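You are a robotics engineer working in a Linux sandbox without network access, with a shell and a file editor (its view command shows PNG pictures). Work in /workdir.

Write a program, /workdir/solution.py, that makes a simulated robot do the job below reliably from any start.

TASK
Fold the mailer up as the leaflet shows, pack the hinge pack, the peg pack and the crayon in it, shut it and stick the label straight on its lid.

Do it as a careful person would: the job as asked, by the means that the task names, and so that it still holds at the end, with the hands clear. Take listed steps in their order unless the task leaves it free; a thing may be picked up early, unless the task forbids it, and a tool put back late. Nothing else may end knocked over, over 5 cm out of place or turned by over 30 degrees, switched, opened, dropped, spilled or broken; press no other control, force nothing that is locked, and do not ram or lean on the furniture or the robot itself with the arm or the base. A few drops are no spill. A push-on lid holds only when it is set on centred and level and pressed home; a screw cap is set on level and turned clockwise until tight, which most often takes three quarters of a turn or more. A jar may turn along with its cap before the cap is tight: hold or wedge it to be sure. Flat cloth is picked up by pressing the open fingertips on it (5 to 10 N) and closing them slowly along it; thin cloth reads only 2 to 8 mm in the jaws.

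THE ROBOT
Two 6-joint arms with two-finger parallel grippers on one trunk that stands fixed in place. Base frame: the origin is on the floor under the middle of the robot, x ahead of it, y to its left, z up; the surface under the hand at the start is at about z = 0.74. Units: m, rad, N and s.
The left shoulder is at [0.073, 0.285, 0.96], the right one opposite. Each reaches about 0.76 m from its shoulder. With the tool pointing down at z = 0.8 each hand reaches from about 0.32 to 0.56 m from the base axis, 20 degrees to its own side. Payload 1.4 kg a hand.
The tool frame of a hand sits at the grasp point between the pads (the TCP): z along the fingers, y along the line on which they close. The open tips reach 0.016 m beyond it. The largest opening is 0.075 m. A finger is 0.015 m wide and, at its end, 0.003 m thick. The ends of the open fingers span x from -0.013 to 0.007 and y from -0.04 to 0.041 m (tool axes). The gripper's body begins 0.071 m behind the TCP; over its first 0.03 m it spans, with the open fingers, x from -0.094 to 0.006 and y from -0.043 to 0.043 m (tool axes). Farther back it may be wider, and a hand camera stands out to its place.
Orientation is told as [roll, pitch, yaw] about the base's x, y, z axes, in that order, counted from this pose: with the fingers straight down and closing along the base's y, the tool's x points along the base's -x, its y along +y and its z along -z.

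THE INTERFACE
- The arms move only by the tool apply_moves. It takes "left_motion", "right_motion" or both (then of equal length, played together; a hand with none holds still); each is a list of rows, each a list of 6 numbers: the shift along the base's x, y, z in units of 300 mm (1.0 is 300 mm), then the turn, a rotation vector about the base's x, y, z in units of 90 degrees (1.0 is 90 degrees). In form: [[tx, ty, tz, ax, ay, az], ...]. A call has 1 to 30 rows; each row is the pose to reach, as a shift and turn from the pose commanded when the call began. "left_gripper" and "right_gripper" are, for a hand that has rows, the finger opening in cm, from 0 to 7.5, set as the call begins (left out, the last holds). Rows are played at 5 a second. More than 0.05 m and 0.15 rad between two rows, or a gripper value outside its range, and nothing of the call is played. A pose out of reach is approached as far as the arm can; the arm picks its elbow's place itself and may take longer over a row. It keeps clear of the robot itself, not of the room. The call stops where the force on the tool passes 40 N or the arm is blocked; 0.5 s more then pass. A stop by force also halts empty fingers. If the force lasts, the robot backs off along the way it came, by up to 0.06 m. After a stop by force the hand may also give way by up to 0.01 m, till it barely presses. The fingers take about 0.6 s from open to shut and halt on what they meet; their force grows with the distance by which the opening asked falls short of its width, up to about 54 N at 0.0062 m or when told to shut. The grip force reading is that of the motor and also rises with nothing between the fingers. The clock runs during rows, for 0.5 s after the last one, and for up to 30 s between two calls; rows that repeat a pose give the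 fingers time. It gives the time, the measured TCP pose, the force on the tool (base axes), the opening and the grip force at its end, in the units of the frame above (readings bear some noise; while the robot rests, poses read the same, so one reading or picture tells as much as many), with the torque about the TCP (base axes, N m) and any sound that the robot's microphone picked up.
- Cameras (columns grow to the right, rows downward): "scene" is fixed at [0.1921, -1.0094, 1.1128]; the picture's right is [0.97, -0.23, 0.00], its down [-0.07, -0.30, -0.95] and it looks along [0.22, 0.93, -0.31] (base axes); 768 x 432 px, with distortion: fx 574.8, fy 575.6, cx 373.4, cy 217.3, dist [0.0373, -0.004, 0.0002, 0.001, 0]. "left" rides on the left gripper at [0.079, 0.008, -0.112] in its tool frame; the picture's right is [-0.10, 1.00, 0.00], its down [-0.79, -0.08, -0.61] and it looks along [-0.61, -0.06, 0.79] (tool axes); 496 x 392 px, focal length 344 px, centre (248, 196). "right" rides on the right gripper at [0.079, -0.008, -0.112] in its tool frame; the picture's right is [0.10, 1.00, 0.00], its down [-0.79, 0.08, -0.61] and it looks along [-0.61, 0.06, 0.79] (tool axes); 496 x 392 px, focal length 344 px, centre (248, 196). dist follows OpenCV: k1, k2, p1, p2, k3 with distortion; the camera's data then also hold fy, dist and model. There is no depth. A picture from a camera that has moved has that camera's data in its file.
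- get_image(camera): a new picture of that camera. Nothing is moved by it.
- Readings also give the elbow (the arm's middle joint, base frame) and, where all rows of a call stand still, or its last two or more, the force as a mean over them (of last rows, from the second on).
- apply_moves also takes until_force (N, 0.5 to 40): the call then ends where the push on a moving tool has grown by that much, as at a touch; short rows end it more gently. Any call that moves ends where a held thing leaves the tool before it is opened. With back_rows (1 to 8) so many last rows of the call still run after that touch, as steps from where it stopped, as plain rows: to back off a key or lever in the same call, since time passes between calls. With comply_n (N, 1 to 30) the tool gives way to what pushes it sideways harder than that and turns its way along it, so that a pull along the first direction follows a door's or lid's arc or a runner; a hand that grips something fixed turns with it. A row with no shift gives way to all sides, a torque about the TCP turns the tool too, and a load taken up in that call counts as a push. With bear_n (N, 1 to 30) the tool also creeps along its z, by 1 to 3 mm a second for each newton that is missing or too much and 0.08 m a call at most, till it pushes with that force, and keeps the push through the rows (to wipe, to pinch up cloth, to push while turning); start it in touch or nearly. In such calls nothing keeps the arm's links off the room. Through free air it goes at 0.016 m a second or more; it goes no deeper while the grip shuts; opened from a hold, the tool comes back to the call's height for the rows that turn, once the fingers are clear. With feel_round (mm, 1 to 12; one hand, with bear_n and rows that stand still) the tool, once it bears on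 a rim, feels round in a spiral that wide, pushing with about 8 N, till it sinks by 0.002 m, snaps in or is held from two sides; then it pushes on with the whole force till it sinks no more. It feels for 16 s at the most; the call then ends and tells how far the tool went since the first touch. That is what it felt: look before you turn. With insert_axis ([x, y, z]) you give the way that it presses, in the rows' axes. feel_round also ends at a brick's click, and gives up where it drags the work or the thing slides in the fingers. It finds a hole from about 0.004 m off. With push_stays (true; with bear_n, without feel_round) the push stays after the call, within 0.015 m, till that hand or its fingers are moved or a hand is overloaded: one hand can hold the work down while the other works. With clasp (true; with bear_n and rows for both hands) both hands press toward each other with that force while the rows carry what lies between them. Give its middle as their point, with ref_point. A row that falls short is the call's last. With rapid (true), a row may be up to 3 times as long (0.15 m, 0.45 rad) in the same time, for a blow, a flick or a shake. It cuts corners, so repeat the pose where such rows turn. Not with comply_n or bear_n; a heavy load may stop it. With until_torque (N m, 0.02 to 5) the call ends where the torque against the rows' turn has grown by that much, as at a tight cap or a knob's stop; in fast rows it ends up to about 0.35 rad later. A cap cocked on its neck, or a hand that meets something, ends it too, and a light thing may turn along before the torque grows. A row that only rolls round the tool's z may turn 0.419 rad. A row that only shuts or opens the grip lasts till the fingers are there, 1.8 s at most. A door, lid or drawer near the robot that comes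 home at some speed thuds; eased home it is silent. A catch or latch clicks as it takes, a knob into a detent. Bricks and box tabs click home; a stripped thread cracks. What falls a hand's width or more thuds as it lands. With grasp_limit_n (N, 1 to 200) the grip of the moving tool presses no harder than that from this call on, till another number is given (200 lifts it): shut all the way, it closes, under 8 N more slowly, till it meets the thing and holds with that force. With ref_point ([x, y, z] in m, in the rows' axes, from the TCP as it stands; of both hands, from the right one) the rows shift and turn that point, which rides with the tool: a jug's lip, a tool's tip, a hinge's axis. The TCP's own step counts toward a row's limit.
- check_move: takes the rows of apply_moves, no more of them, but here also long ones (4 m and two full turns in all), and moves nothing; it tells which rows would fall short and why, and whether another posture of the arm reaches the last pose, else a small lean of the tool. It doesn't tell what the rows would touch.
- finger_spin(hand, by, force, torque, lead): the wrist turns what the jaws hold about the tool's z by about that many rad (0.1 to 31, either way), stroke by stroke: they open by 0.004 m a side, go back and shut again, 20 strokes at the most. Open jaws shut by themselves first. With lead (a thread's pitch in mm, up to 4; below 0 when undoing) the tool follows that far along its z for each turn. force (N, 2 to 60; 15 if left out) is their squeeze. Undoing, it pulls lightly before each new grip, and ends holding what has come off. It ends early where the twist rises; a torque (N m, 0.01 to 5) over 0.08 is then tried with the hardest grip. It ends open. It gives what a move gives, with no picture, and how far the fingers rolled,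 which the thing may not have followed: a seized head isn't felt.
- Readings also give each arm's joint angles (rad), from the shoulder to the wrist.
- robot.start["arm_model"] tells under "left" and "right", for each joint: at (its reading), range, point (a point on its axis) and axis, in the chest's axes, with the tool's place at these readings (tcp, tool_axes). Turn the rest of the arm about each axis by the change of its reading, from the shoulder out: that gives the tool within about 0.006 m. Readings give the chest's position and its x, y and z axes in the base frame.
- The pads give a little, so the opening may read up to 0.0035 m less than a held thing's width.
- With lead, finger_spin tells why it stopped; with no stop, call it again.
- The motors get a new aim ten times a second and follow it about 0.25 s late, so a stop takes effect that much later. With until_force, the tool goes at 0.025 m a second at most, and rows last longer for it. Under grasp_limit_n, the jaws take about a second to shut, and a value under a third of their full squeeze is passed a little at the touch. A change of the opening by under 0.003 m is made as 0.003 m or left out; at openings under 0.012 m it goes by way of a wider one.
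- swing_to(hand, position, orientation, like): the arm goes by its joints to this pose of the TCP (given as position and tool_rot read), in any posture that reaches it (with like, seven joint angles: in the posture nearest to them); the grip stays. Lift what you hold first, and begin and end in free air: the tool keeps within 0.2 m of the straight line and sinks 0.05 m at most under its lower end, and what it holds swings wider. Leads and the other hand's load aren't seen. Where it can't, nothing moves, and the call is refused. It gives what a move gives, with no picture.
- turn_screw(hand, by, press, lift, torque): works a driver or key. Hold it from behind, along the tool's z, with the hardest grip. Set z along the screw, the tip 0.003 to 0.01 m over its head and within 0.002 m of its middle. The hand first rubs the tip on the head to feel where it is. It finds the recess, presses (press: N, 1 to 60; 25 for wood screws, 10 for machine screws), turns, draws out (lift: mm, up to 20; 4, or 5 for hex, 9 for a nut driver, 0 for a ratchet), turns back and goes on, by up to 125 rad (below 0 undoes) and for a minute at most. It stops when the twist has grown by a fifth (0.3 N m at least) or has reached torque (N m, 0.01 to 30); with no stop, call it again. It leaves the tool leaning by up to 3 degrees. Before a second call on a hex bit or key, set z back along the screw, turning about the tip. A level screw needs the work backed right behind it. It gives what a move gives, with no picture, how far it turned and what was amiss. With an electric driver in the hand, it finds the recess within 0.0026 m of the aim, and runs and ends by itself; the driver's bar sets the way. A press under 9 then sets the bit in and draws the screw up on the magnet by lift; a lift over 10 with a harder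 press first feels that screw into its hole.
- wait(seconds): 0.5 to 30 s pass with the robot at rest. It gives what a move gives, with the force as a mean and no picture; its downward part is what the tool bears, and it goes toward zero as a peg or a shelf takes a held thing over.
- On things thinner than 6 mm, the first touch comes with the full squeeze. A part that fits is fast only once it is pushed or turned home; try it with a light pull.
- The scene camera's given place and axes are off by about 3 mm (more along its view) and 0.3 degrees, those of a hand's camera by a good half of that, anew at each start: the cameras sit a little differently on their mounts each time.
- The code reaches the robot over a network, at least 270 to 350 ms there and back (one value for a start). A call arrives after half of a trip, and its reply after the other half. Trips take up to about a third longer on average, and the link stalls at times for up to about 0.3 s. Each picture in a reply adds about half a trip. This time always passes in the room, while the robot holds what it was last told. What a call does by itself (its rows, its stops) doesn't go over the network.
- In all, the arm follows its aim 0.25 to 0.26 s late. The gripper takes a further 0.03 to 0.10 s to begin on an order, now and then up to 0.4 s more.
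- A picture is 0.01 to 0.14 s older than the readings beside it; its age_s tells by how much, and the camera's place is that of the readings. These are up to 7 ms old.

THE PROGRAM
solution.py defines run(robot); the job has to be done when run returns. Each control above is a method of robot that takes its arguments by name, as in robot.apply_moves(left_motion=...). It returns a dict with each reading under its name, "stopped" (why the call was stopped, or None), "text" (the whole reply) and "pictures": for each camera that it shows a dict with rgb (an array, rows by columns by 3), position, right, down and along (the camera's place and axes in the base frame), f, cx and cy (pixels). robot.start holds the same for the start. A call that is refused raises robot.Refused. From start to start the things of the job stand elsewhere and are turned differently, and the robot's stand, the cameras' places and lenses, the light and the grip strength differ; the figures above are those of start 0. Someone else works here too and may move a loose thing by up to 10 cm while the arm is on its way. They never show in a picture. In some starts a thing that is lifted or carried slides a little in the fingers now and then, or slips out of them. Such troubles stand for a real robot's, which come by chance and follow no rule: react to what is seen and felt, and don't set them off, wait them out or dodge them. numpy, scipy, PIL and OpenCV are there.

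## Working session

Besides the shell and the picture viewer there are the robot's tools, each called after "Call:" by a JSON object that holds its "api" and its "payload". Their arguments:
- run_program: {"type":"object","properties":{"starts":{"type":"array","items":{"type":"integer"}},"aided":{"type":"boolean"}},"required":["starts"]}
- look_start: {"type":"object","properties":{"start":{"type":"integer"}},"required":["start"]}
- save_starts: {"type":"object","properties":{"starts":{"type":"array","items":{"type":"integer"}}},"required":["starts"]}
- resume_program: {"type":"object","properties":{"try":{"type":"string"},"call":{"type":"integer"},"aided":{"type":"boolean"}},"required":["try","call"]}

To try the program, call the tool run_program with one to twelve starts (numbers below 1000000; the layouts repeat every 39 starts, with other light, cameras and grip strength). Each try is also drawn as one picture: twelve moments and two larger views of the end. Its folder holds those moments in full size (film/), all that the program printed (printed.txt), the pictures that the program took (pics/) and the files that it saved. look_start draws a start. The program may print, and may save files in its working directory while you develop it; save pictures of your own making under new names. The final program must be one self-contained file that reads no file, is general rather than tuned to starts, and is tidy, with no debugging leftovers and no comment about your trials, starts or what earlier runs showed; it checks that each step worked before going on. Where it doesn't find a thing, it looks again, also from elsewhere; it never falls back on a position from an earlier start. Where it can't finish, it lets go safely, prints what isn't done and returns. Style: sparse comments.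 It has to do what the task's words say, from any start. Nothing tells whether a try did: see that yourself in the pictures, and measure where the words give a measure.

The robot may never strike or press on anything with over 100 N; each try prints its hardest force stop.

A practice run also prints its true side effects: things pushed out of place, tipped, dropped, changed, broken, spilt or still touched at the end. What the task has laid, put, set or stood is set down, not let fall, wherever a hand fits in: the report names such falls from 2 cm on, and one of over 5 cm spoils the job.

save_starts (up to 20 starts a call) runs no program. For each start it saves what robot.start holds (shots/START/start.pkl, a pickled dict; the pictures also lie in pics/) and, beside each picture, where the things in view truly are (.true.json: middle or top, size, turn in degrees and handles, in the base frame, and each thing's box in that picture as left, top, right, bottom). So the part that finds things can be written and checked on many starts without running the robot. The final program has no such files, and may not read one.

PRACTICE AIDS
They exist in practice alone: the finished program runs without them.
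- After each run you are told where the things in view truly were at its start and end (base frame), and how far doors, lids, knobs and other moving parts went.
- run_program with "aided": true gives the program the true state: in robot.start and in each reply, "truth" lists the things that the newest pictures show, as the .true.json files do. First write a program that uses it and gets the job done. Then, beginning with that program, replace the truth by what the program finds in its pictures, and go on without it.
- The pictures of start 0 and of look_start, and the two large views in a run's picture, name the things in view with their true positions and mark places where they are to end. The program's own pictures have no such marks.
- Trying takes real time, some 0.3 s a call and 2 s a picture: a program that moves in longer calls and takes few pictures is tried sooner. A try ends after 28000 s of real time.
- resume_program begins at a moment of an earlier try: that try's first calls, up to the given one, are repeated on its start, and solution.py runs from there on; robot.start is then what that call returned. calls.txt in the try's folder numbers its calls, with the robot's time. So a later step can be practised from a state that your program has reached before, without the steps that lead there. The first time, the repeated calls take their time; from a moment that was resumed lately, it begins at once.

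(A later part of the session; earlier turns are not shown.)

```bash
cd /workdir && cat src/c_look.py src/ca_things.py src/cb_track.py
```

```text
# A grid on the table, and the turns of the blank that are tried on it.
CELL, YAWS = 5., np.arange(-180, 180, 5.)
GROUND = np.dstack(np.meshgrid(np.arange(0, 950, CELL), np.arange(-700, 700, CELL), TABLE, indexing='ij'))


def stamp(outlines, yaw=0., reach=70):
    """Outlines drawn in cells of the grid about their origin."""
    image = np.zeros((2 * reach + 1, 2 * reach + 1), np.uint8)
    for outline in outlines:
        corners = np.array(outline) @ turn(EZ, yaw)[:2, :2].T / CELL + reach
        cv2.fillPoly(image, [np.round(corners[:, ::-1] * 16).astype(np.int32)], 1, shift=4)
    return image.astype(np.float32)


def overlap(layer, shape):
    return cv2.filter2D(layer.astype(np.float32), -1, shape, borderType=cv2.BORDER_CONSTANT)


def spot_of(index):
    """(x, y, yaw) of an index into (yaw, x, y)."""
    return np.r_[GROUND[index[1], index[2], :2], YAWS[index[0]]]


def best(scores):
    return np.unravel_index(scores.argmax(), scores.shape)


def blur(image, sigma):
    return cv2.GaussianBlur(image, (0, 0), sigma)


def blur_within(image, mask, sigma):
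    """Blurs an image of several channels without letting in what lies outside the mask."""
    return blur(image * mask[..., None], sigma) / (blur(mask, sigma)[..., None] + 1e-4)


class View:
    """A picture and the camera's place."""

    def __init__(self, picture, camera, q=None):
        self.rgb, self.camera, self.q = np.ascontiguousarray(picture['rgb']), camera, q
        axes = Rotation.from_matrix(np.array([picture[k] for k in ('right', 'down', 'along')]).T).as_matrix()
        self.place, self.axes = self.reading = np.array(picture['position']) * 1e3, axes
        self.f = vec(picture['f'], picture.get('fy', picture['f']))
        self.centre = vec(picture['cx'], picture['cy']) - .5
        if 'dist' in picture:
            K = np.array([[self.f[0], 0, self.centre[0]], [0, self.f[1], self.centre[1]], [0, 0, 1]])
            self.rgb = cv2.undistort(self.rgb, K, np.array(picture['dist']))
        r, g, b = np.log(self.rgb.astype(np.float32) + 4).transpose(2, 0, 1)
        self.light, self.red, self.yellow = (r + g + b) / 3, r - g, g - b
        self.pink = self.red - .3 * self.yellow
        self.brown = self.brown_part()
        self.tensors = {}

    def colours(self, card, sigma=1.):
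        """Lightness, red and yellow, counted from those of the card."""
        return [blur(layer, sigma) - zero for layer, zero in zip((self.light, self.red, self.yellow), card)]

    def mask_robot(self, card):
        """Marks as clear what is not dark grey, as the hands are."""
        light, red, yellow = self.colours(card, 1.5)
        dark = (light < -.55) & (red + yellow < -.2) | (light < -1.7)
        dark = cv2.morphologyEx(dark.astype(np.uint8), cv2.MORPH_OPEN, np.ones((3 if self.camera == 'scene' else 7,) * 2))
        self.clear = cv2.erode(1 - dark, np.ones((7, 7)), borderValue=0).astype(np.float32)

    def brown_part(self):
        """Where the picture shows wood or card."""
        light, red, yellow = (blur(c, 1.) for c in (self.light, self.red, self.yellow))
        brown = (red > .03) & (red < .5) & (yellow > .13) & (yellow < .75) & (light > 3.9)
        brown = cv2.morphologyEx(brown.astype(np.uint8), cv2.MORPH_OPEN, np.ones((5, 5)))
        brown = cv2.morphologyEx(brown, cv2.MORPH_CLOSE, np.ones((7, 7)))
        return cv2.erode(brown, np.ones((5, 5)), borderValue=0).astype(np.float32)

    def pixels(self, points):
        q = (points - self.place) @ self.axes
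        return q[..., :2] / np.maximum(q[..., 2:], 1e-3) * self.f + self.centre

    def at_height(self, pixels, z):
        rays = np.concatenate([(pixels - self.centre) / self.f, np.ones_like(pixels[..., :1])], -1) @ self.axes.T
        return self.place + rays * (z - self.place[2]) / np.minimum(rays[..., 2:], -1e-3)

    def sample(self, image, points):
        uv = np.clip(self.pixels(points), -9, 2000).astype(np.float32)
        return cv2.remap(image, uv, None, cv2.INTER_LINEAR)

    def edges(self, points, tangents, width):
        """How strongly the picture shows an edge along each tangent, and that tangent's length in pixels."""
        if width not in self.tensors:
            layers = blur(np.dstack([self.light, 2 * self.yellow, 4 * self.pink]), .9)
            dy, dx = np.gradient(layers, axis=(0, 1))
            self.tensors[width] = blur(np.dstack([(dx * dx).sum(2), (dx * dy).sum(2), (dy * dy).sum(2)]), width)
        way = self.pixels(points + tangents) - self.pixels(points)
        length = np.linalg.norm(way, axis=-1) + 1e-6
        u, v = np.moveaxis(way, -1, 0) / length
        xx, xy, yy = np.moveaxis(self.sample(self.tensors[width], points), -1, 0)
        across = np.maximum(xx * v * v - 2 * xy * u * v + yy * u * u, 0)
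        return np.log1p(np.maximum(np.sqrt(across) - np.sqrt(np.maximum(xx + yy - across, 0)), 0) / .012), length


class Blank:
    """The looks of the flat blank on a grid in its own frame, to find it in pictures."""
    CELL, CORNER = 1.5, vec(-255, -145)

    def __init__(self):
        x, y = np.meshgrid(np.arange(340), np.arange(298))
        self.grid = np.dstack([x * self.CELL + self.CORNER[0], y * self.CELL + self.CORNER[1], x * 0 + CARD])
        self.card = self.drawn(OUTLINES)
        self.card *= 1 - self.drawn([[(9.5 * cos(a), 9.5 * sin(a) - BASE_Y - WALL) for a in range(0, 360, 20)]])
        self.creases = self.drawn(self.crease(*panel) for panel in PANELS.values() if panel[0]) * self.card
        self.slots = self.drawn(SLOTS)
        self.shapes = [stamp(OUTLINES, yaw) for yaw in YAWS]

    @staticmethod
    def crease(parent, point, axis, outline):
        along = (np.array(outline) - point) @ axis[:2]
        return [point + a * axis[:2] + b * axis[1::-1] for a, b in
                ((along.min(), -3), (along.max(), -3), (along.max(), 3), (along.min(), 3))]

    def drawn(self, outlines):
        rows, columns = self.grid.shape[:2]
        fine = np.zeros((rows * 6, columns * 6), np.uint8)
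        for outline in outlines:
            cv2.fillPoly(fine, [np.round((np.array(outline) - self.CORNER) / self.CELL * 6 + 2.5).astype(np.int32)], 255)
        return cv2.resize(fine, (columns, rows), interpolation=cv2.INTER_AREA).astype(np.float32) / 255

    def match(self, view):
        """How well the view agrees with the blank at each (yaw, x, y) of the table's grid."""
        seen = view.sample(np.dstack([blur(view.pink, 1), view.brown]), GROUND + CARD * EZ)
        mask = (seen[..., 1] > .99).astype(np.float32)
        detail = np.clip(blur_within(seen, mask, 1.2) - blur_within(seen, mask, 5), -.02, .02)[..., 0] * mask
        scores = []
        for shape in self.shapes:
            shape = blur(shape, 1.2) - blur(shape, 5)
            scores.append(overlap(detail, shape) / np.sqrt(overlap(mask, shape ** 2) + 30))
        return np.array(scores)

    def align(self, view, R, t, sway=(15, 4), scales=(10, 6, 3.5, 2, 1.3)):
        """Moves the view's camera till it sees the blank at (R, t). Returns the fit (0 to 1) and the information
        matrix of the camera's shift and turn."""
        layers = np.dstack([view.pink * 25, view.light * 6, view.brown])
        points, prior = self.grid @ R.T + t, np.diag(np.repeat(1 / vec(sway[0], np.radians(sway[1])) ** 2, 3))
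        rays = self.grid - R.T @ (view.place - t)

        def sunk(layer, depth):
            cells = (self.grid[..., :2] - rays[..., :2] * depth / rays[..., 2:] - self.CORNER) / self.CELL
            return cv2.remap(layer, cells.astype(np.float32), None, cv2.INTER_LINEAR)

        solid = self.card - self.slots
        looks = np.dstack([self.card, sunk(self.creases, .8), self.slots, np.maximum(sunk(solid, CARD) - solid, 0)])
        moved, fit, information = np.zeros(6), 0., prior
        for scale in np.repeat(scales, 3):
            seen = view.sample(layers, points)
            mask = (seen[..., 2] > .99).astype(np.float32)
            both = np.dstack([seen[..., :2], looks])
            both = blur_within(both, mask, scale / self.CELL) - blur_within(both, mask, (3 * scale + 4) / self.CELL)
            stride = int(max(1, scale / 2))
            rows, columns = np.nonzero(((mask > 0) & (blur(self.card, 10) > .03))[::stride, ::stride])
            at = rows * stride, columns * stride
            if len(rows) * stride ** 2 < 4000:
                return 0., prior
            gains = np.linalg.lstsq(both[at][:, 2:], both[at][:, :2], rcond=None)[0]
            model = both[..., 2:] @ gains
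            miss = model[at] - both[at][:, :2]
            dy, dx = (g[at] / self.CELL for g in np.gradient(model, axis=(0, 1)))
            ray = points[at] - view.place
            slope = dx[..., None] * R[:, 0] + dy[..., None] * R[:, 1]
            slope = slope - R[:, 2] * (slope @ ray[..., None]) / (ray @ R[:, 2])[:, None, None]
            J = -np.concatenate([slope, np.cross(ray[:, None], slope)], -1)
            spread = 1.5 * np.median(abs(miss), 0) + 1e-6
            weight = 1 / (spread ** 2 + (miss / 3) ** 2) * (stride * self.CELL / (6 * scale)) ** 2
            J, miss, weight = J.reshape(-1, 6), miss.ravel(), weight.ravel()
            information = J.T @ (J * weight[:, None])
            step = np.linalg.solve(information + prior, J.T @ (weight * miss) - prior @ moved)
            view.place, view.axes, moved = view.place + step[:3], expm(step[3:]) @ view.axes, moved + step
            fit = np.corrcoef(model[at].sum(1) - 2 * model[at][:, 1], both[at][:, 0] - both[at][:, 1])[0, 1]
        return fit, information


class Calibration:
    """Fits the arms' errors, the cameras' mounts and the blank's places to all sights of the flat blank."""
    ARM_MEAN = np.radians([[0] * 6, (0, .07, .05, .4, .5, 0), [0] * 6, [0] * 6])
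    ARM_SPREAD = np.array([np.radians((1.5, 1.5, 1.5, 3, 3, 3)), np.radians((0, .04, .04, .3, .4, 0)),
                           (1, 1, 1, .002, .002, .002), (2, 2, 2.5, .004, .004, .004)])
    SCENE_SPREAD = vec(10, 4, 8, .006, .006, .006)
    NOISE = np.diag(vec(.7, .7, .7, .003, .003, .003) ** 2)

    def __init__(self, rig):
        self.rig, self.sights, self.blanks = rig, [], []
        self.errors = np.zeros(54)
        self.adopt(self.errors)

    def adopt(self, errors):
        for arm, part in zip(self.rig.arm.values(), errors[:48].reshape(2, 4, 6)):
            arm.offset, arm.sag, arm.stand, arm.mount = self.ARM_MEAN + self.ARM_SPREAD * part
        self.scene = self.SCENE_SPREAD * errors[48:54]

    def camera(self, view):
        if view.camera == 'scene':
            return shifted(view.reading, self.scene)
        arm = self.rig.arm[view.camera]
        return shifted(arm.true(view.reading, view.q), arm.mount)

    def fit(self, spot, sights, moved):
        """Takes in views that were each aligned with the blank at some spot, and returns the blank's true spot."""
        self.blanks += [spot] * bool(moved)
        for view, own, information in sights:
            R, t = placed(own)
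            M = np.kron(np.eye(2), R)
            weight = np.linalg.inv(M.T @ np.linalg.inv(information + 1e-9 * np.eye(6)) @ M + self.NOISE)
            self.sights.append((view, len(self.blanks) - 1, R.T @ (view.place - t), R.T @ view.axes,
                                np.linalg.cholesky((weight + weight.T) / 2).T))
        first = np.ravel(self.blanks)

        def misses(x):
            self.adopt(x)
            blanks, rows = [placed(b) for b in (first + x[54:] * 30).reshape(-1, 3)], [x]
            for view, index, place, axes, weight in self.sights:
                (R, t), (p, A) = blanks[index], self.camera(view)
                miss = weight @ np.r_[R.T @ (p - t) - place, logm(R.T @ A @ axes.T)]
                rows.append(miss / (1 + miss @ miss / 25) ** .25)
            return np.concatenate(rows)

        x = least_squares(misses, np.r_[self.errors, first * 0], max_nfev=6).x
        self.errors, self.blanks = x[:54], list((first + x[54:] * 30).reshape(-1, 3))
        self.adopt(x)
        self.rig.read(self.rig.reply)
        for arm in self.rig.arm.values():
            arm.aim = arm.true(arm.sent, arm.q)
        return self.blanks[-1]


SIZES = {'hinge pack': vec(75, 45, 20), 'peg pack': vec(55, 35, 18), 'crayon': vec(80, 19, 19)}
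SLEEVE = vec(51, 18, 19)
LABEL, FEEDER = vec(90, 60, 0), vec(120, 120, 75)
CORNERS = np.array([(x, y, z) for x in (-.5, .5) for y in (-.5, .5) for z in (0, 1)])


def along(outline, spacing):
    """Evenly spread points on a closed outline, and the step to each one's successor."""
    points, steps = [], []
    for a, b in zip(np.array(outline, float), np.roll(outline, -1, 0)):
        n = max(1, round(np.linalg.norm(b - a) / spacing))
        points += [a + (b - a) * (k + .5) / n for k in range(n)]
        steps += [(b - a) / n] * n
    return np.array(points), np.array(steps)


def blobs(mask, least=60):
    labels, count = ndimage.label(mask)
    for k in np.nonzero(np.bincount(labels.ravel())[1:] >= least)[0]:
        yield np.argwhere(labels == k + 1)[:, ::-1].astype(float)


def fit_block(view, blob, size, floor, ends=True):
    """The (x, y, yaw) at which a block's silhouette fits the blob best, and by how many mm it misses."""
    ways = np.column_stack([cos(np.arange(0, 360, 15)), sin(np.arange(0, 360, 15))])
    reach, yaws = (blob @ ways.T).max(0) + .5, np.arange(0, 180, 1.)
    blocks = np.array([CORNERS * size @ turn(EZ, yaw).T for yaw in yaws])
    middle, height = blob.mean(0), TABLE + floor + size[2] / 2
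    if not ends:
        x, y, _ = view.place - view.at_height(middle, height)
        blocks[np.outer(y * cos(yaws) - x * sin(yaws), CORNERS[:, 1]) < size[1] / 4, 2] = size[2]
    for _ in range(3):
        centre = view.at_height(middle, height)
        miss = reach - (view.pixels(centre + blocks - EZ * size[2] / 2) @ ways.T).max(1)
        shift = 2 * miss @ ways / len(ways)
        miss = miss - shift @ ways.T
        miss = np.sqrt(((miss - np.clip(miss.mean(1, keepdims=True), -1.2, 1.2)) ** 2).mean(1))
        middle = middle + shift[miss.argmin()]
    scale = (centre - view.place) @ view.axes[:, 2] / view.f[0]
    return np.r_[view.at_height(middle, height)[:2], yaws[miss.argmin()]], miss.min() * scale


def find_item(view, card, name, floor=0.):
    """Sightings of an item, as (miss, spot, size as it lies)."""
    light, red, yellow = view.colours(card, .8)
    masks = {'hinge pack': [(yellow < limit) & (red < -.15) for limit in (-.45, -.6)],
             'peg pack': [(red < -.42) & (yellow > -.3)],
             'crayon': [(red > .17) & (yellow > limit) for limit in (-.05, .25)]}[name]
    found = []
    for mask in masks:
        for blob in blobs(cv2.morphologyEx(mask.astype(np.uint8), cv2.MORPH_CLOSE, np.ones((3, 3)))):
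            if blob.min() < 2 or (blob.max(0) > np.array(light.shape[::-1]) - 3).any():
                continue
            for doubt, order in enumerate(([0, 1, 2], [0, 2, 1], [1, 2, 0])[:1 if name == 'crayon' else 3]):
                spot, miss = fit_block(view, blob, (SLEEVE if name == 'crayon' else SIZES[name])[order], floor, name != 'crayon')
                found.append((miss + .5 * doubt, spot, SIZES[name][order]))
    return found


def find_label(view, card, height):
    """Sightings of the label, as (miss, spot); the yaw points to the blue band."""
    light, red, yellow = view.colours(card, .7)
    blue = (yellow < -.62) & (red < -.3) & (light > -.9)
    found = []
    for least in (-.25, .05):
        white = (yellow < -.17) & (light > least)
        mask = cv2.morphologyEx((white | blue).astype(np.uint8), cv2.MORPH_CLOSE, np.ones((3, 3)))
        for blob in blobs(cv2.morphologyEx(ndimage.binary_fill_holes(mask).astype(np.uint8), cv2.MORPH_OPEN, np.ones((7, 7))), 500):
            band = blob[blue[tuple(blob.astype(int).T[::-1])]]
            if .04 < len(band) / len(blob) < .3:
                spot, miss = fit_block(view, blob, LABEL, height)
                way = view.at_height(band.mean(0), TABLE + height)[:2] - spot[:2]
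                spot[2] += 180 * (way @ (cos(spot[2]), sin(spot[2])) < 0)
                found.append((miss, spot))
    return found


class Wireframe:
    """The edges of the mailer's panels, to find its place and fold angles in pictures."""
    CORNER = vec(-230, -120)

    def __init__(self):
        self.names = list(PANELS)
        self.owner = np.zeros((400, 460), np.uint8)
        for k, (_, _, _, outline) in enumerate(PANELS.values()):
            cv2.fillPoly(self.owner, [np.round((np.array(outline) - self.CORNER) * 8).astype(np.int32)], k + 1, shift=3)
        rows = []
        for k, (_, _, _, outline) in enumerate(PANELS.values()):
            for point, step in zip(*along(outline, 5)):
                across = 2 * unit(step[::-1] * (1, -1))
                # On a crease, two panels meet and the later one is that which folds.
                pair = self.panel_at(point + np.array([across, -across]))
                rows += [(k, pair.max() if pair.min() >= 0 else -1, *point, z, *step, 0) for z in (0, CARD)]
        for slot in SLOTS:
            rows += [(0, -1, *point, CARD, *step, 0) for point, step in zip(*along(slot, 5))]
        rows = np.array(rows)
        (self.panel, self.crease), self.points, self.steps = rows[:, :2].T.astype(int), rows[:, 2:5], rows[:, 5:]

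    def panel_at(self, points):
        x, y = np.moveaxis(np.round(np.clip(points[..., :2] - self.CORNER, 0, (459, 399))).astype(int), -1, 0)
        return self.owner[y, x].astype(int) - 1

    def visible(self, angles, eye):
        """The edge points that an eye sees, and their steps, in the box frame."""
        Rs, ts = map(np.array, zip(*fold(angles).values()))
        keep = np.array([abs(angles.get(name, 0)) > 25 for name in self.names] + [True])[self.crease]
        panel = self.panel[keep]
        points = np.einsum('nij,nj->ni', Rs[panel], self.points[keep]) + ts[panel]
        steps = np.einsum('nij,nj->ni', Rs[panel], self.steps[keep])
        near, far = np.einsum('ki,kij->kj', eye - ts, Rs)[:, None], (points - ts[:, None]) @ Rs
        share = (CARD / 2 - near[..., 2:]) / (far - near + 1e-9)[..., 2:]
        hit = self.panel_at(near + (far - near) * share) == np.arange(len(Rs))[:, None]
        seen = ~(hit & (share[..., 0] > 0) & (share[..., 0] < 1)).any(0)
        return points[seen], steps[seen]

    def scores(self, views, spots, angles, width):
        """How well the views agree with the mailer at each of these spots, which lie near each other."""
        R, t = placed(np.mean(spots, 0))
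        Rs, ts = map(np.array, zip(*map(placed, spots)))
        total = 0
        for view in views:
            points, steps = self.visible(angles, R.T @ (view.place - t))
            points, steps = points @ Rs.transpose(0, 2, 1) + ts[:, None], steps @ Rs.transpose(0, 2, 1)
            strength, length = view.edges(points, steps, width)
            total = total + ((strength - .55) * np.minimum(length, 6) * view.sample(view.clear, points)).sum(1) / 6
        return total

    def place(self, views, spot, angles, sway):
        """The best (x, y, yaw) within `sway` mm of `spot`."""
        found = spot
        while True:
            cube = np.array(np.meshgrid(*[np.arange(-3, 4)] * 3)).reshape(3, -1).T
            spots = found + cube * sway / 3 * vec(1, 1, .4)
            found = spots[self.scores(views, spots, angles, 4. if sway > 12 else 2. if sway > 4 else .7).argmax()]
            sway *= .4
            if sway < .9:
                return found

    def angle(self, views, spot, angles, name, low, high):
        """The best fold angle of one panel between two bounds."""
        def score(a, width):
            return self.scores(views, [spot], {**angles, name: a}, width)[0]

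        rough = max(np.arange(low, high + .1, 3), key=lambda a: score(a, 2.))
        return max(rough + np.arange(-3, 3.1, .75), key=lambda a: score(a, .7))
```

```bash
cd /workdir && cat src/d_job.py src/da_survey.py src/db_carry.py
```

```text
class Stance:
    """One hand's attitude at the box. x counts outward on that hand's own side."""

    def __init__(self, job, side, lean, camera, jaw):
        self.hand = HAND[side]
        self.arm = job.rig.arm[self.hand]
        R, self.origin = placed(job.spot)
        self.axes = R * vec(side, 1, 1)
        self.R = tool_axes(self.axes @ lean, self.axes @ camera)
        across = self.R[:, 1] * np.sign(self.R[:, 1] @ self.axes @ jaw)
        self.reach = TIP + self.R.T @ across * np.linalg.norm(jaw)

    def __call__(self, x, y, z, force=None, offset=(0, 0, 0)):
        """The pose with the fingertip at (x, y, z), pushing with `force` at `offset` from there."""
        tip = self.origin + self.axes @ vec(x, y, z)
        p = tip - self.R @ self.reach
        if force is None:
            return p, self.R
        return self.arm.loaded(p, self.R, self.axes @ force, tip + self.axes @ offset)

    def where(self):
        return self.axes.T @ (self.arm.p + self.arm.R @ self.reach - self.origin)


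def hand_points(opening):
    """Points on a hand's fingers, body, wrist and camera, in its tool frame."""
    blocks = (((-94, 6), (-43, 43), (-101, -60)), ((-125, -15), (-29, 29), (-200, -140)), ((74, 104), (-20, 20), (-136, -106)))
    finger = ((7, 16, 3), (-3, 16, 3), (-21, -5, 6), (7, -5, 6), (-40, -24, 13), (7, -30, 15), (-60, -40, 18))
    return np.vstack([np.array(np.meshgrid(*[np.linspace(*r, 3) for r in block])).reshape(3, -1).T for block in blocks] +
                     [[(x, s * min(opening / 2 + thick, 43), z) for x, z, thick in finger for s in (-1, 0, 1)]])


def distance(points, spot, size):
    """How far points are from a block that stands on the table; below 0 inside it."""
    R, t = placed(spot)
    beyond = abs((points - t) @ R) - size * vec(.5, .5, 1)
    return np.linalg.norm(np.maximum(beyond, 0), axis=-1) + np.minimum(beyond.max(-1), 0)


class Job:
    """What all steps share: the arms, the cameras, the mailer's spot and fold angles, and the blocks around it."""

    def __init__(self, robot):
        self.rig = Rig(robot)
        self.calibration = Calibration(self.rig)
        self.spot, self.angles = vec(0, 0, -90), {}
        self.blocks = {'platform': (vec(0, 0, 0), vec(326, 900, 118))}

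    @property
    def R(self):
        return placed(self.spot)[0]

    @property
    def t(self):
        return placed(self.spot)[1]

    def stance(self, side, lean, camera=-EY, jaw=(0, 0, 0)):
        return Stance(self, side, vec(*lean), vec(*camera), vec(*jaw))

    def go(self, tag='', grip=None, **paths):
        options = {k: paths.pop(k) for k in list(paths) if k not in HANDS}
        self.rig.robot.tag = tag
        return self.rig.move(paths, grip=grip, **options)

    def run(self, stance, path, tag='', grip=None, **options):
        self.rig.robot.tag = tag
        return self.rig.move({stance.hand: path}, grip=None if grip is None else {stance.hand: grip}, **options)

    def room(self, poses, opening, but=()):
        """The least gap between a hand at these poses and the blocks."""
        points = np.array([hand_points(opening) @ R.T + p for p, R in poses])
        return min(distance(points, *block).min() for name, block in self.blocks.items() if name not in but)

    def ease(self, side, poses, opening=0, but=()):
        """Up to 10 for poses that the arm reaches with room to spare, below 0 if it does not."""
        return min(self.rig.arm[HAND[side]].slack(*poses), self.room(poses, opening, but) / 1.5, 10)

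    def easiest(self, side, choices, poses, opening=0, enough=10):
        """The first choice whose poses are easy, else the easiest."""
        choice = max(choices, key=lambda c: min(self.ease(side, poses(c), opening), enough))
        self.rig.robot.log('   choice', choice, round(self.ease(side, poses(choice), opening)))
        return choice

    def view(self, camera):
        picture = self.rig.robot.get_image(camera=camera)['pictures'][camera]
        view = View(picture, camera, self.rig.arm[camera].q if camera in HANDS else None)
        view.place, view.axes = self.calibration.camera(view)
        return view

    def rise(self, hand, height):
        """The hand's present pose, raised till its tips are at least at this height."""
        arm = self.rig.arm[hand]
        return arm.aim[0] + EZ * max(0, TABLE + height - (arm.aim[0] + arm.aim[1] @ TIP)[2]), arm.aim[1]

    @staticmethod
    def aloft(side, x, y, z, lean=(0, 0), yaw=0.):
        """A pose over the table. y, the lean's y and the yaw count outward on that hand's side."""
        mirror = vec(1, -side, 1)
        R = tool_axes(vec(*lean, 1) * mirror, -vec(cos(yaw), sin(yaw), 0) * mirror)
        return vec(x, y, TABLE + z) * mirror - R @ TIP, R


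SURVEY = [(280, 200, 250, (-.4, 0), 70), (280, 200, 240, (-.1, -.1), 50), (270, 320, 230, (-.1, 0), 0),
          (270, 240, 200, (-.4, .1), 0), (240, 300, 190, (-.2, .2), -40), (270, 340, 260, (-.1, -.2), -40),
          (350, 200, 200, (-.1, .1), -90), (310, 150, 210, (0, .1), -15)]


def agreed(sightings):
    """Of (miss, spot, ...) sightings, the best one of the largest group that agrees on a place."""
    def support(one):
        return sum(1 / (.6 + s[0]) for s in sightings if np.linalg.norm(s[1][:2] - one[1][:2]) < 25) - one[0]

    return max(sightings, key=support, default=None)


class Surveying(Job):
    def __init__(self, robot):
        super().__init__(robot)
        self.blank, self.wireframe = Blank(), Wireframe()

    def glance(self, *poses):
        """Pictures of both hands' cameras from each of these poses aloft."""
        views = []
        for pose in poses:
            paths = {hand: [self.rise(hand, 110), self.aloft(side, *pose)] for side, hand in HAND.items()}
            self.go('glance', grip={hand: 0 for hand in HANDS}, rest=2, **paths)
            views += [self.view(hand) for hand in HANDS]
        return views

    def find_blank(self, views, moved=True):
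        """Finds the flat blank, and calibrates the arms and cameras on it."""
        maps = [self.blank.match(view) for view in views]
        spot = spot_of(best(sum(ndimage.maximum_filter(m, (3, 11, 11), mode='wrap') + .2 * m for m in maps)))
        near = (abs(wrap(YAWS - spot[2])) < 11)[:, None, None] & (np.linalg.norm(GROUND[..., :2] - spot[:2], axis=2) < 55)
        sights = []
        for view, scores in zip(views, maps):
            own = spot_of(best(scores * near))
            fit, information = self.blank.align(view, *placed(own))
            if fit > .3:
                sights.append((view, own, information))
        self.rig.robot.log('   sights', ''.join(s[0].camera[0] for s in sights), 'of', len(views))
        if len(sights) < 2:
            return False
        self.spot = self.calibration.fit(spot, sights, moved or np.linalg.norm(spot - self.spot) > 12)
        for view in views:
            view.place, view.axes = self.calibration.camera(view)
        return True

    def survey(self):
        views = [self.view('scene')] + self.glance(*SURVEY) + [self.view('scene')]
        if not self.find_blank(views):
            views += self.glance((380, 130, 200, (0, 0), 10), (300, 130, 160, (.1, 0), -30))
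            if not self.find_blank(views):
                raise Trouble('the mailer was not found')
        patch = np.dstack(np.meshgrid(np.arange(-80, 81, 8.), np.arange(-100, 200, 8.), CARD)) @ self.R.T + self.t
        self.card = {}
        for camera in HANDS + ('scene',):
            seen = np.vstack([v.sample(np.dstack([v.light, v.red, v.yellow, v.brown]), patch) for v in views if v.camera == camera])
            self.card[camera] = np.median(seen[seen[..., 3] > .99][:, :3], 0)
        for name in SIZES:
            self.search(name, views)
        self.find_feeder(views)
        self.map_table(views)

    def sight(self, name, views):
        """Notes where the views show an item, if they do."""
        found = agreed([(miss + np.linalg.norm(placed(spot)[1] - view.place) / 1e3, spot, size) for view in views
                        for miss, spot, size in find_item(view, self.card[view.camera], name) if miss < 2.2])
        if found:
            self.blocks[name] = found[1:]
        return bool(found)

    def search(self, name, views=()):
        for pose in [None] + SURVEY[2::-1] + SURVEY[3:]:
            if self.sight(name, views if pose is None else self.glance(pose) + [self.view('scene')]):
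                return
        raise Trouble(f'the {name} was not found')

    def find_feeder(self, views):
        for pose in [None, (400, 300, 220, (-.2, 0), 20), (330, 330, 240, (-.2, 0), 45)]:
            views = views if pose is None else self.glance(pose) + [self.view('scene')]
            found = agreed([s for view in views for s in find_label(view, self.card[view.camera], FEEDER[2]) if s[0] < 1.8])
            if found:
                R, t = placed(found[1])
                self.blocks['label'] = found[1], LABEL + FEEDER * EZ
                self.blocks['feeder'] = np.r_[(t + R @ EX * 38)[:2], found[1][2]], FEEDER
                return
        raise Trouble('the label was not found')

    def map_table(self, views):
        """Finds the table's near edge, and what else than the known blocks stands on it."""
        bare = 0
        for view in views:
            light, red, yellow = view.colours(self.card[view.camera], 1.2)
            wood = (red > -.17) & (red < .1) & (yellow > -.13) & (yellow < .3) & (light > -.9)
            wood = cv2.morphologyEx(wood.astype(np.uint8), cv2.MORPH_OPEN, np.ones((5, 5))).astype(np.float32)
            near = np.linalg.norm(GROUND - view.place, axis=2) < (750 if view.camera in HANDS else 1700)
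            bare = bare + view.sample(wood, GROUND) * near
        parts = ndimage.label(ndimage.binary_opening(bare > .9, iterations=2))[0]
        bare = parts == np.bincount(parts[parts > 0]).argmax()
        x, y = GROUND[..., 0], GROUND[..., 1]
        beside = (abs(y[0]) < 480) & bare.any(0)
        slope, edge = theilslopes(x[bare.argmax(0), 0][beside], y[0, beside])[:2]
        self.inland = x - edge - slope * y
        known = np.min([distance(GROUND, *block) for name, block in self.blocks.items() if name != 'platform'], 0) < 45
        self.taken = ndimage.binary_opening(~bare & ~known & (self.inland > 60), iterations=1)
        self.taken |= np.maximum.accumulate(self.taken & (self.inland > 360), 0)


PACKING = {'hinge pack': -42, 'peg pack': 12, 'crayon': 54}
PACKING_LEAN = 29


class Carrying(Surveying):
    @staticmethod
    def holding(spot, lean, z):
        """The pose for an item at `spot`; the hand leans along its yaw, and has its camera on that side."""
        R, t = placed(spot)
        R = tool_axes(R @ vec(sin(lean), 0, cos(lean)), R @ EX)
        return t + z * EZ - R @ TIP, R

    def grasp_ease(self, name, side, spot, lean):
        poses = [self.holding(spot, lean, z) for z in (4, 40, 85)]
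        return self.ease(side, poses, self.blocks[name][1][1] + 24, but=[name])

    def grasps(self, name, leans):
        """Ways to take an item, as (ease, side, spot, lean), the easiest first."""
        spot = self.blocks[name][0]
        ways = [(side, spot + vec(0, 0, half), lean) for lean in leans for half in (0, 180)
                for side in sorted(HAND, key=lambda s: s * spot[1])]
        return sorted([(self.grasp_ease(name, *way), *way) for way in ways], key=lambda way: -way[0])

    def aside(self, side):
        hand = HAND[side]
        if -side * self.rig.arm[hand].tip[1] < 300:
            self.go('aside', **{hand: [self.rise(hand, 110), self.aloft(side, 290, 330, 170, (-.1, .1), -20)]})

    def travel(self, side, pose, tag, **options):
        """Takes one hand to a pose, above the things on the table and with the other hand aside."""
        self.aside(-side)
        hand = HAND[side]
        arm, high = self.rig.arm[hand], max(0, TABLE + 105 - (pose[0] + pose[1] @ TIP)[2])
        path = [self.rise(hand, 105), (pose[0] + high * EZ, pose[1])]
        return self.go(tag, **{hand: path[:1] + arm.between(*path) + [path[1], pose]}, **options)

    def pick(self, name, leans):
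        """Takes an item up. Returns (side, lean), or None if none of these leans can take it."""
        for _ in range(6):
            ease, side, spot, lean = self.grasps(name, leans)[0]
            self.rig.robot.log('   grasp', name, round(ease), side, spot, lean)
            if ease < 2:
                return None
            hand, width = HAND[side], self.blocks[name][1][1]
            arm = self.rig.arm[hand]

            def watching(a, z):
                p, R = self.holding(spot, a, z)
                return p + placed(spot)[0] @ EX * (z - 80 + a) * .6, R

            view = self.easiest(side, [(a, z) for a in (0, 12, lean) for z in (90, 125)], lambda c: [watching(*c)], 75, 5)
            self.travel(side, watching(*view), 'over', grip={hand: 75}, grasp_limit_n=200, rest=2)
            if not self.sight(name, [self.view(hand)]):
                self.search(name)
                continue
            shift = self.blocks[name][0] - spot
            shift[2] = wrap(shift[2], 180)
            if np.linalg.norm(shift) > 20 or self.blocks[name][1][1] != width:
                continue
            spot = spot + shift
            self.go('near', {hand: min(75, width + 26)}, rest=1, **{hand: self.holding(spot, lean, 42)})
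            lag = (arm.aim[0] - arm.p) * vec(1, 1, 0)
            p, R = self.holding(spot, lean, 4)
            if self.go('down', step=15, rest=1, retries=0, **{hand: (p + lag, R)}) and arm.tip[2] < TABLE + 13:
                self.go('grip', {hand: 0}, grasp_limit_n=18, rest=1)
                if abs(arm.width - width + 1.5) < 5 and self.carry(name, side, [self.rise(hand, 30)], 'lift'):
                    return side, lean
            self.go('open', {hand: min(75, width + 26)}, grasp_limit_n=200, **{hand: [arm.aim] * 3 + [self.rise(hand, 90)]})
        raise Trouble(f'the {name} could not be taken up')

    def carry(self, name, side, path, tag, **options):
        """Moves a hand with an item in it. False if the item is gone."""
        arm = self.rig.arm[HAND[side]]
        for _ in range(4):
            done = self.go(tag, retries=0, **{HAND[side]: path}, **options)
            if arm.width < self.blocks[name][1][1] - 7:
                return False
            if done:
                break
            path = self.rig.undone[HAND[side]]
        return True

    def set_down(self, name, side, lean, spot, floor=0., height=40, gap=20):
        """Carries the item to a spot, at this height, and sets it down. False if it is lost on the way."""
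        hand, size = HAND[side], self.blocks[name][1]
        arm = self.rig.arm[hand]
        path = [self.rise(hand, height), self.holding(spot, lean, height)]
        if not self.carry(name, side, path[:1] + arm.between(*path) + path[1:], 'carry', step=30, rest=1):
            return False
        lag = (arm.aim[0] - arm.p) * vec(1, 1, 0)
        p, R = self.holding(spot, lean, floor + 2)
        if not self.carry(name, side, [(p + lag, R)], 'lower', step=14, rest=1):
            return False
        self.go('release', {hand: size[1] + gap}, grasp_limit_n=200, step=25, **{hand: [arm.aim] * 3 + [self.rise(hand, 100)]})
        self.blocks[name] = spot, size
        return True

    def parking(self, name, side, lean, needed):
        """A spot out of the way from which the item is easily packed."""
        here, base = self.blocks[name][0], self.rig.arm[HAND[side]].points[0]
        gap = np.min([distance(GROUND, *block) for other, block in self.blocks.items() if other != name] +
                     [ndimage.distance_transform_edt(~(needed | self.taken)) * CELL, self.inland + 15], 0)
        reach = np.linalg.norm((GROUND - base)[..., :2], axis=2)
        score = 4 * np.minimum(gap, 75) - .3 * np.linalg.norm(GROUND[..., :2] - here[:2], axis=2) - abs(reach - 400) / 2
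        score[(gap < 45) | (reach > 540) | (side * GROUND[..., 1] > 0)] = -np.inf
        spots = []
        while np.isfinite(score.max()) and len(spots) < 60:
            place = GROUND[best(score)][:2]
            score[np.linalg.norm(GROUND[..., :2] - place, axis=2) < 30] = -np.inf
            facing = np.degrees(np.arctan2(*(base[:2] - place)[::-1]))
            spots += [np.r_[place, facing + turned] for turned in (0, -35, 35, -70, 70)]
        for least in (9, 4):
            for spot in spots:
                if all(self.grasp_ease(name, side, spot, a) > least for a in {lean, PACKING_LEAN}):
                    return spot
        raise Trouble(f'there is no room to put the {name} aside')

    def put_aside(self, name, needed):
        for _ in range(4):
            taken = self.pick(name, (0, 15, -15, PACKING_LEAN, 42))
            if taken is None:
                break
            if self.set_down(name, *taken, self.parking(name, *taken, needed), height=100 if name == 'crayon' else 45):
                return
        raise Trouble(f'the {name} could not be put aside')
```

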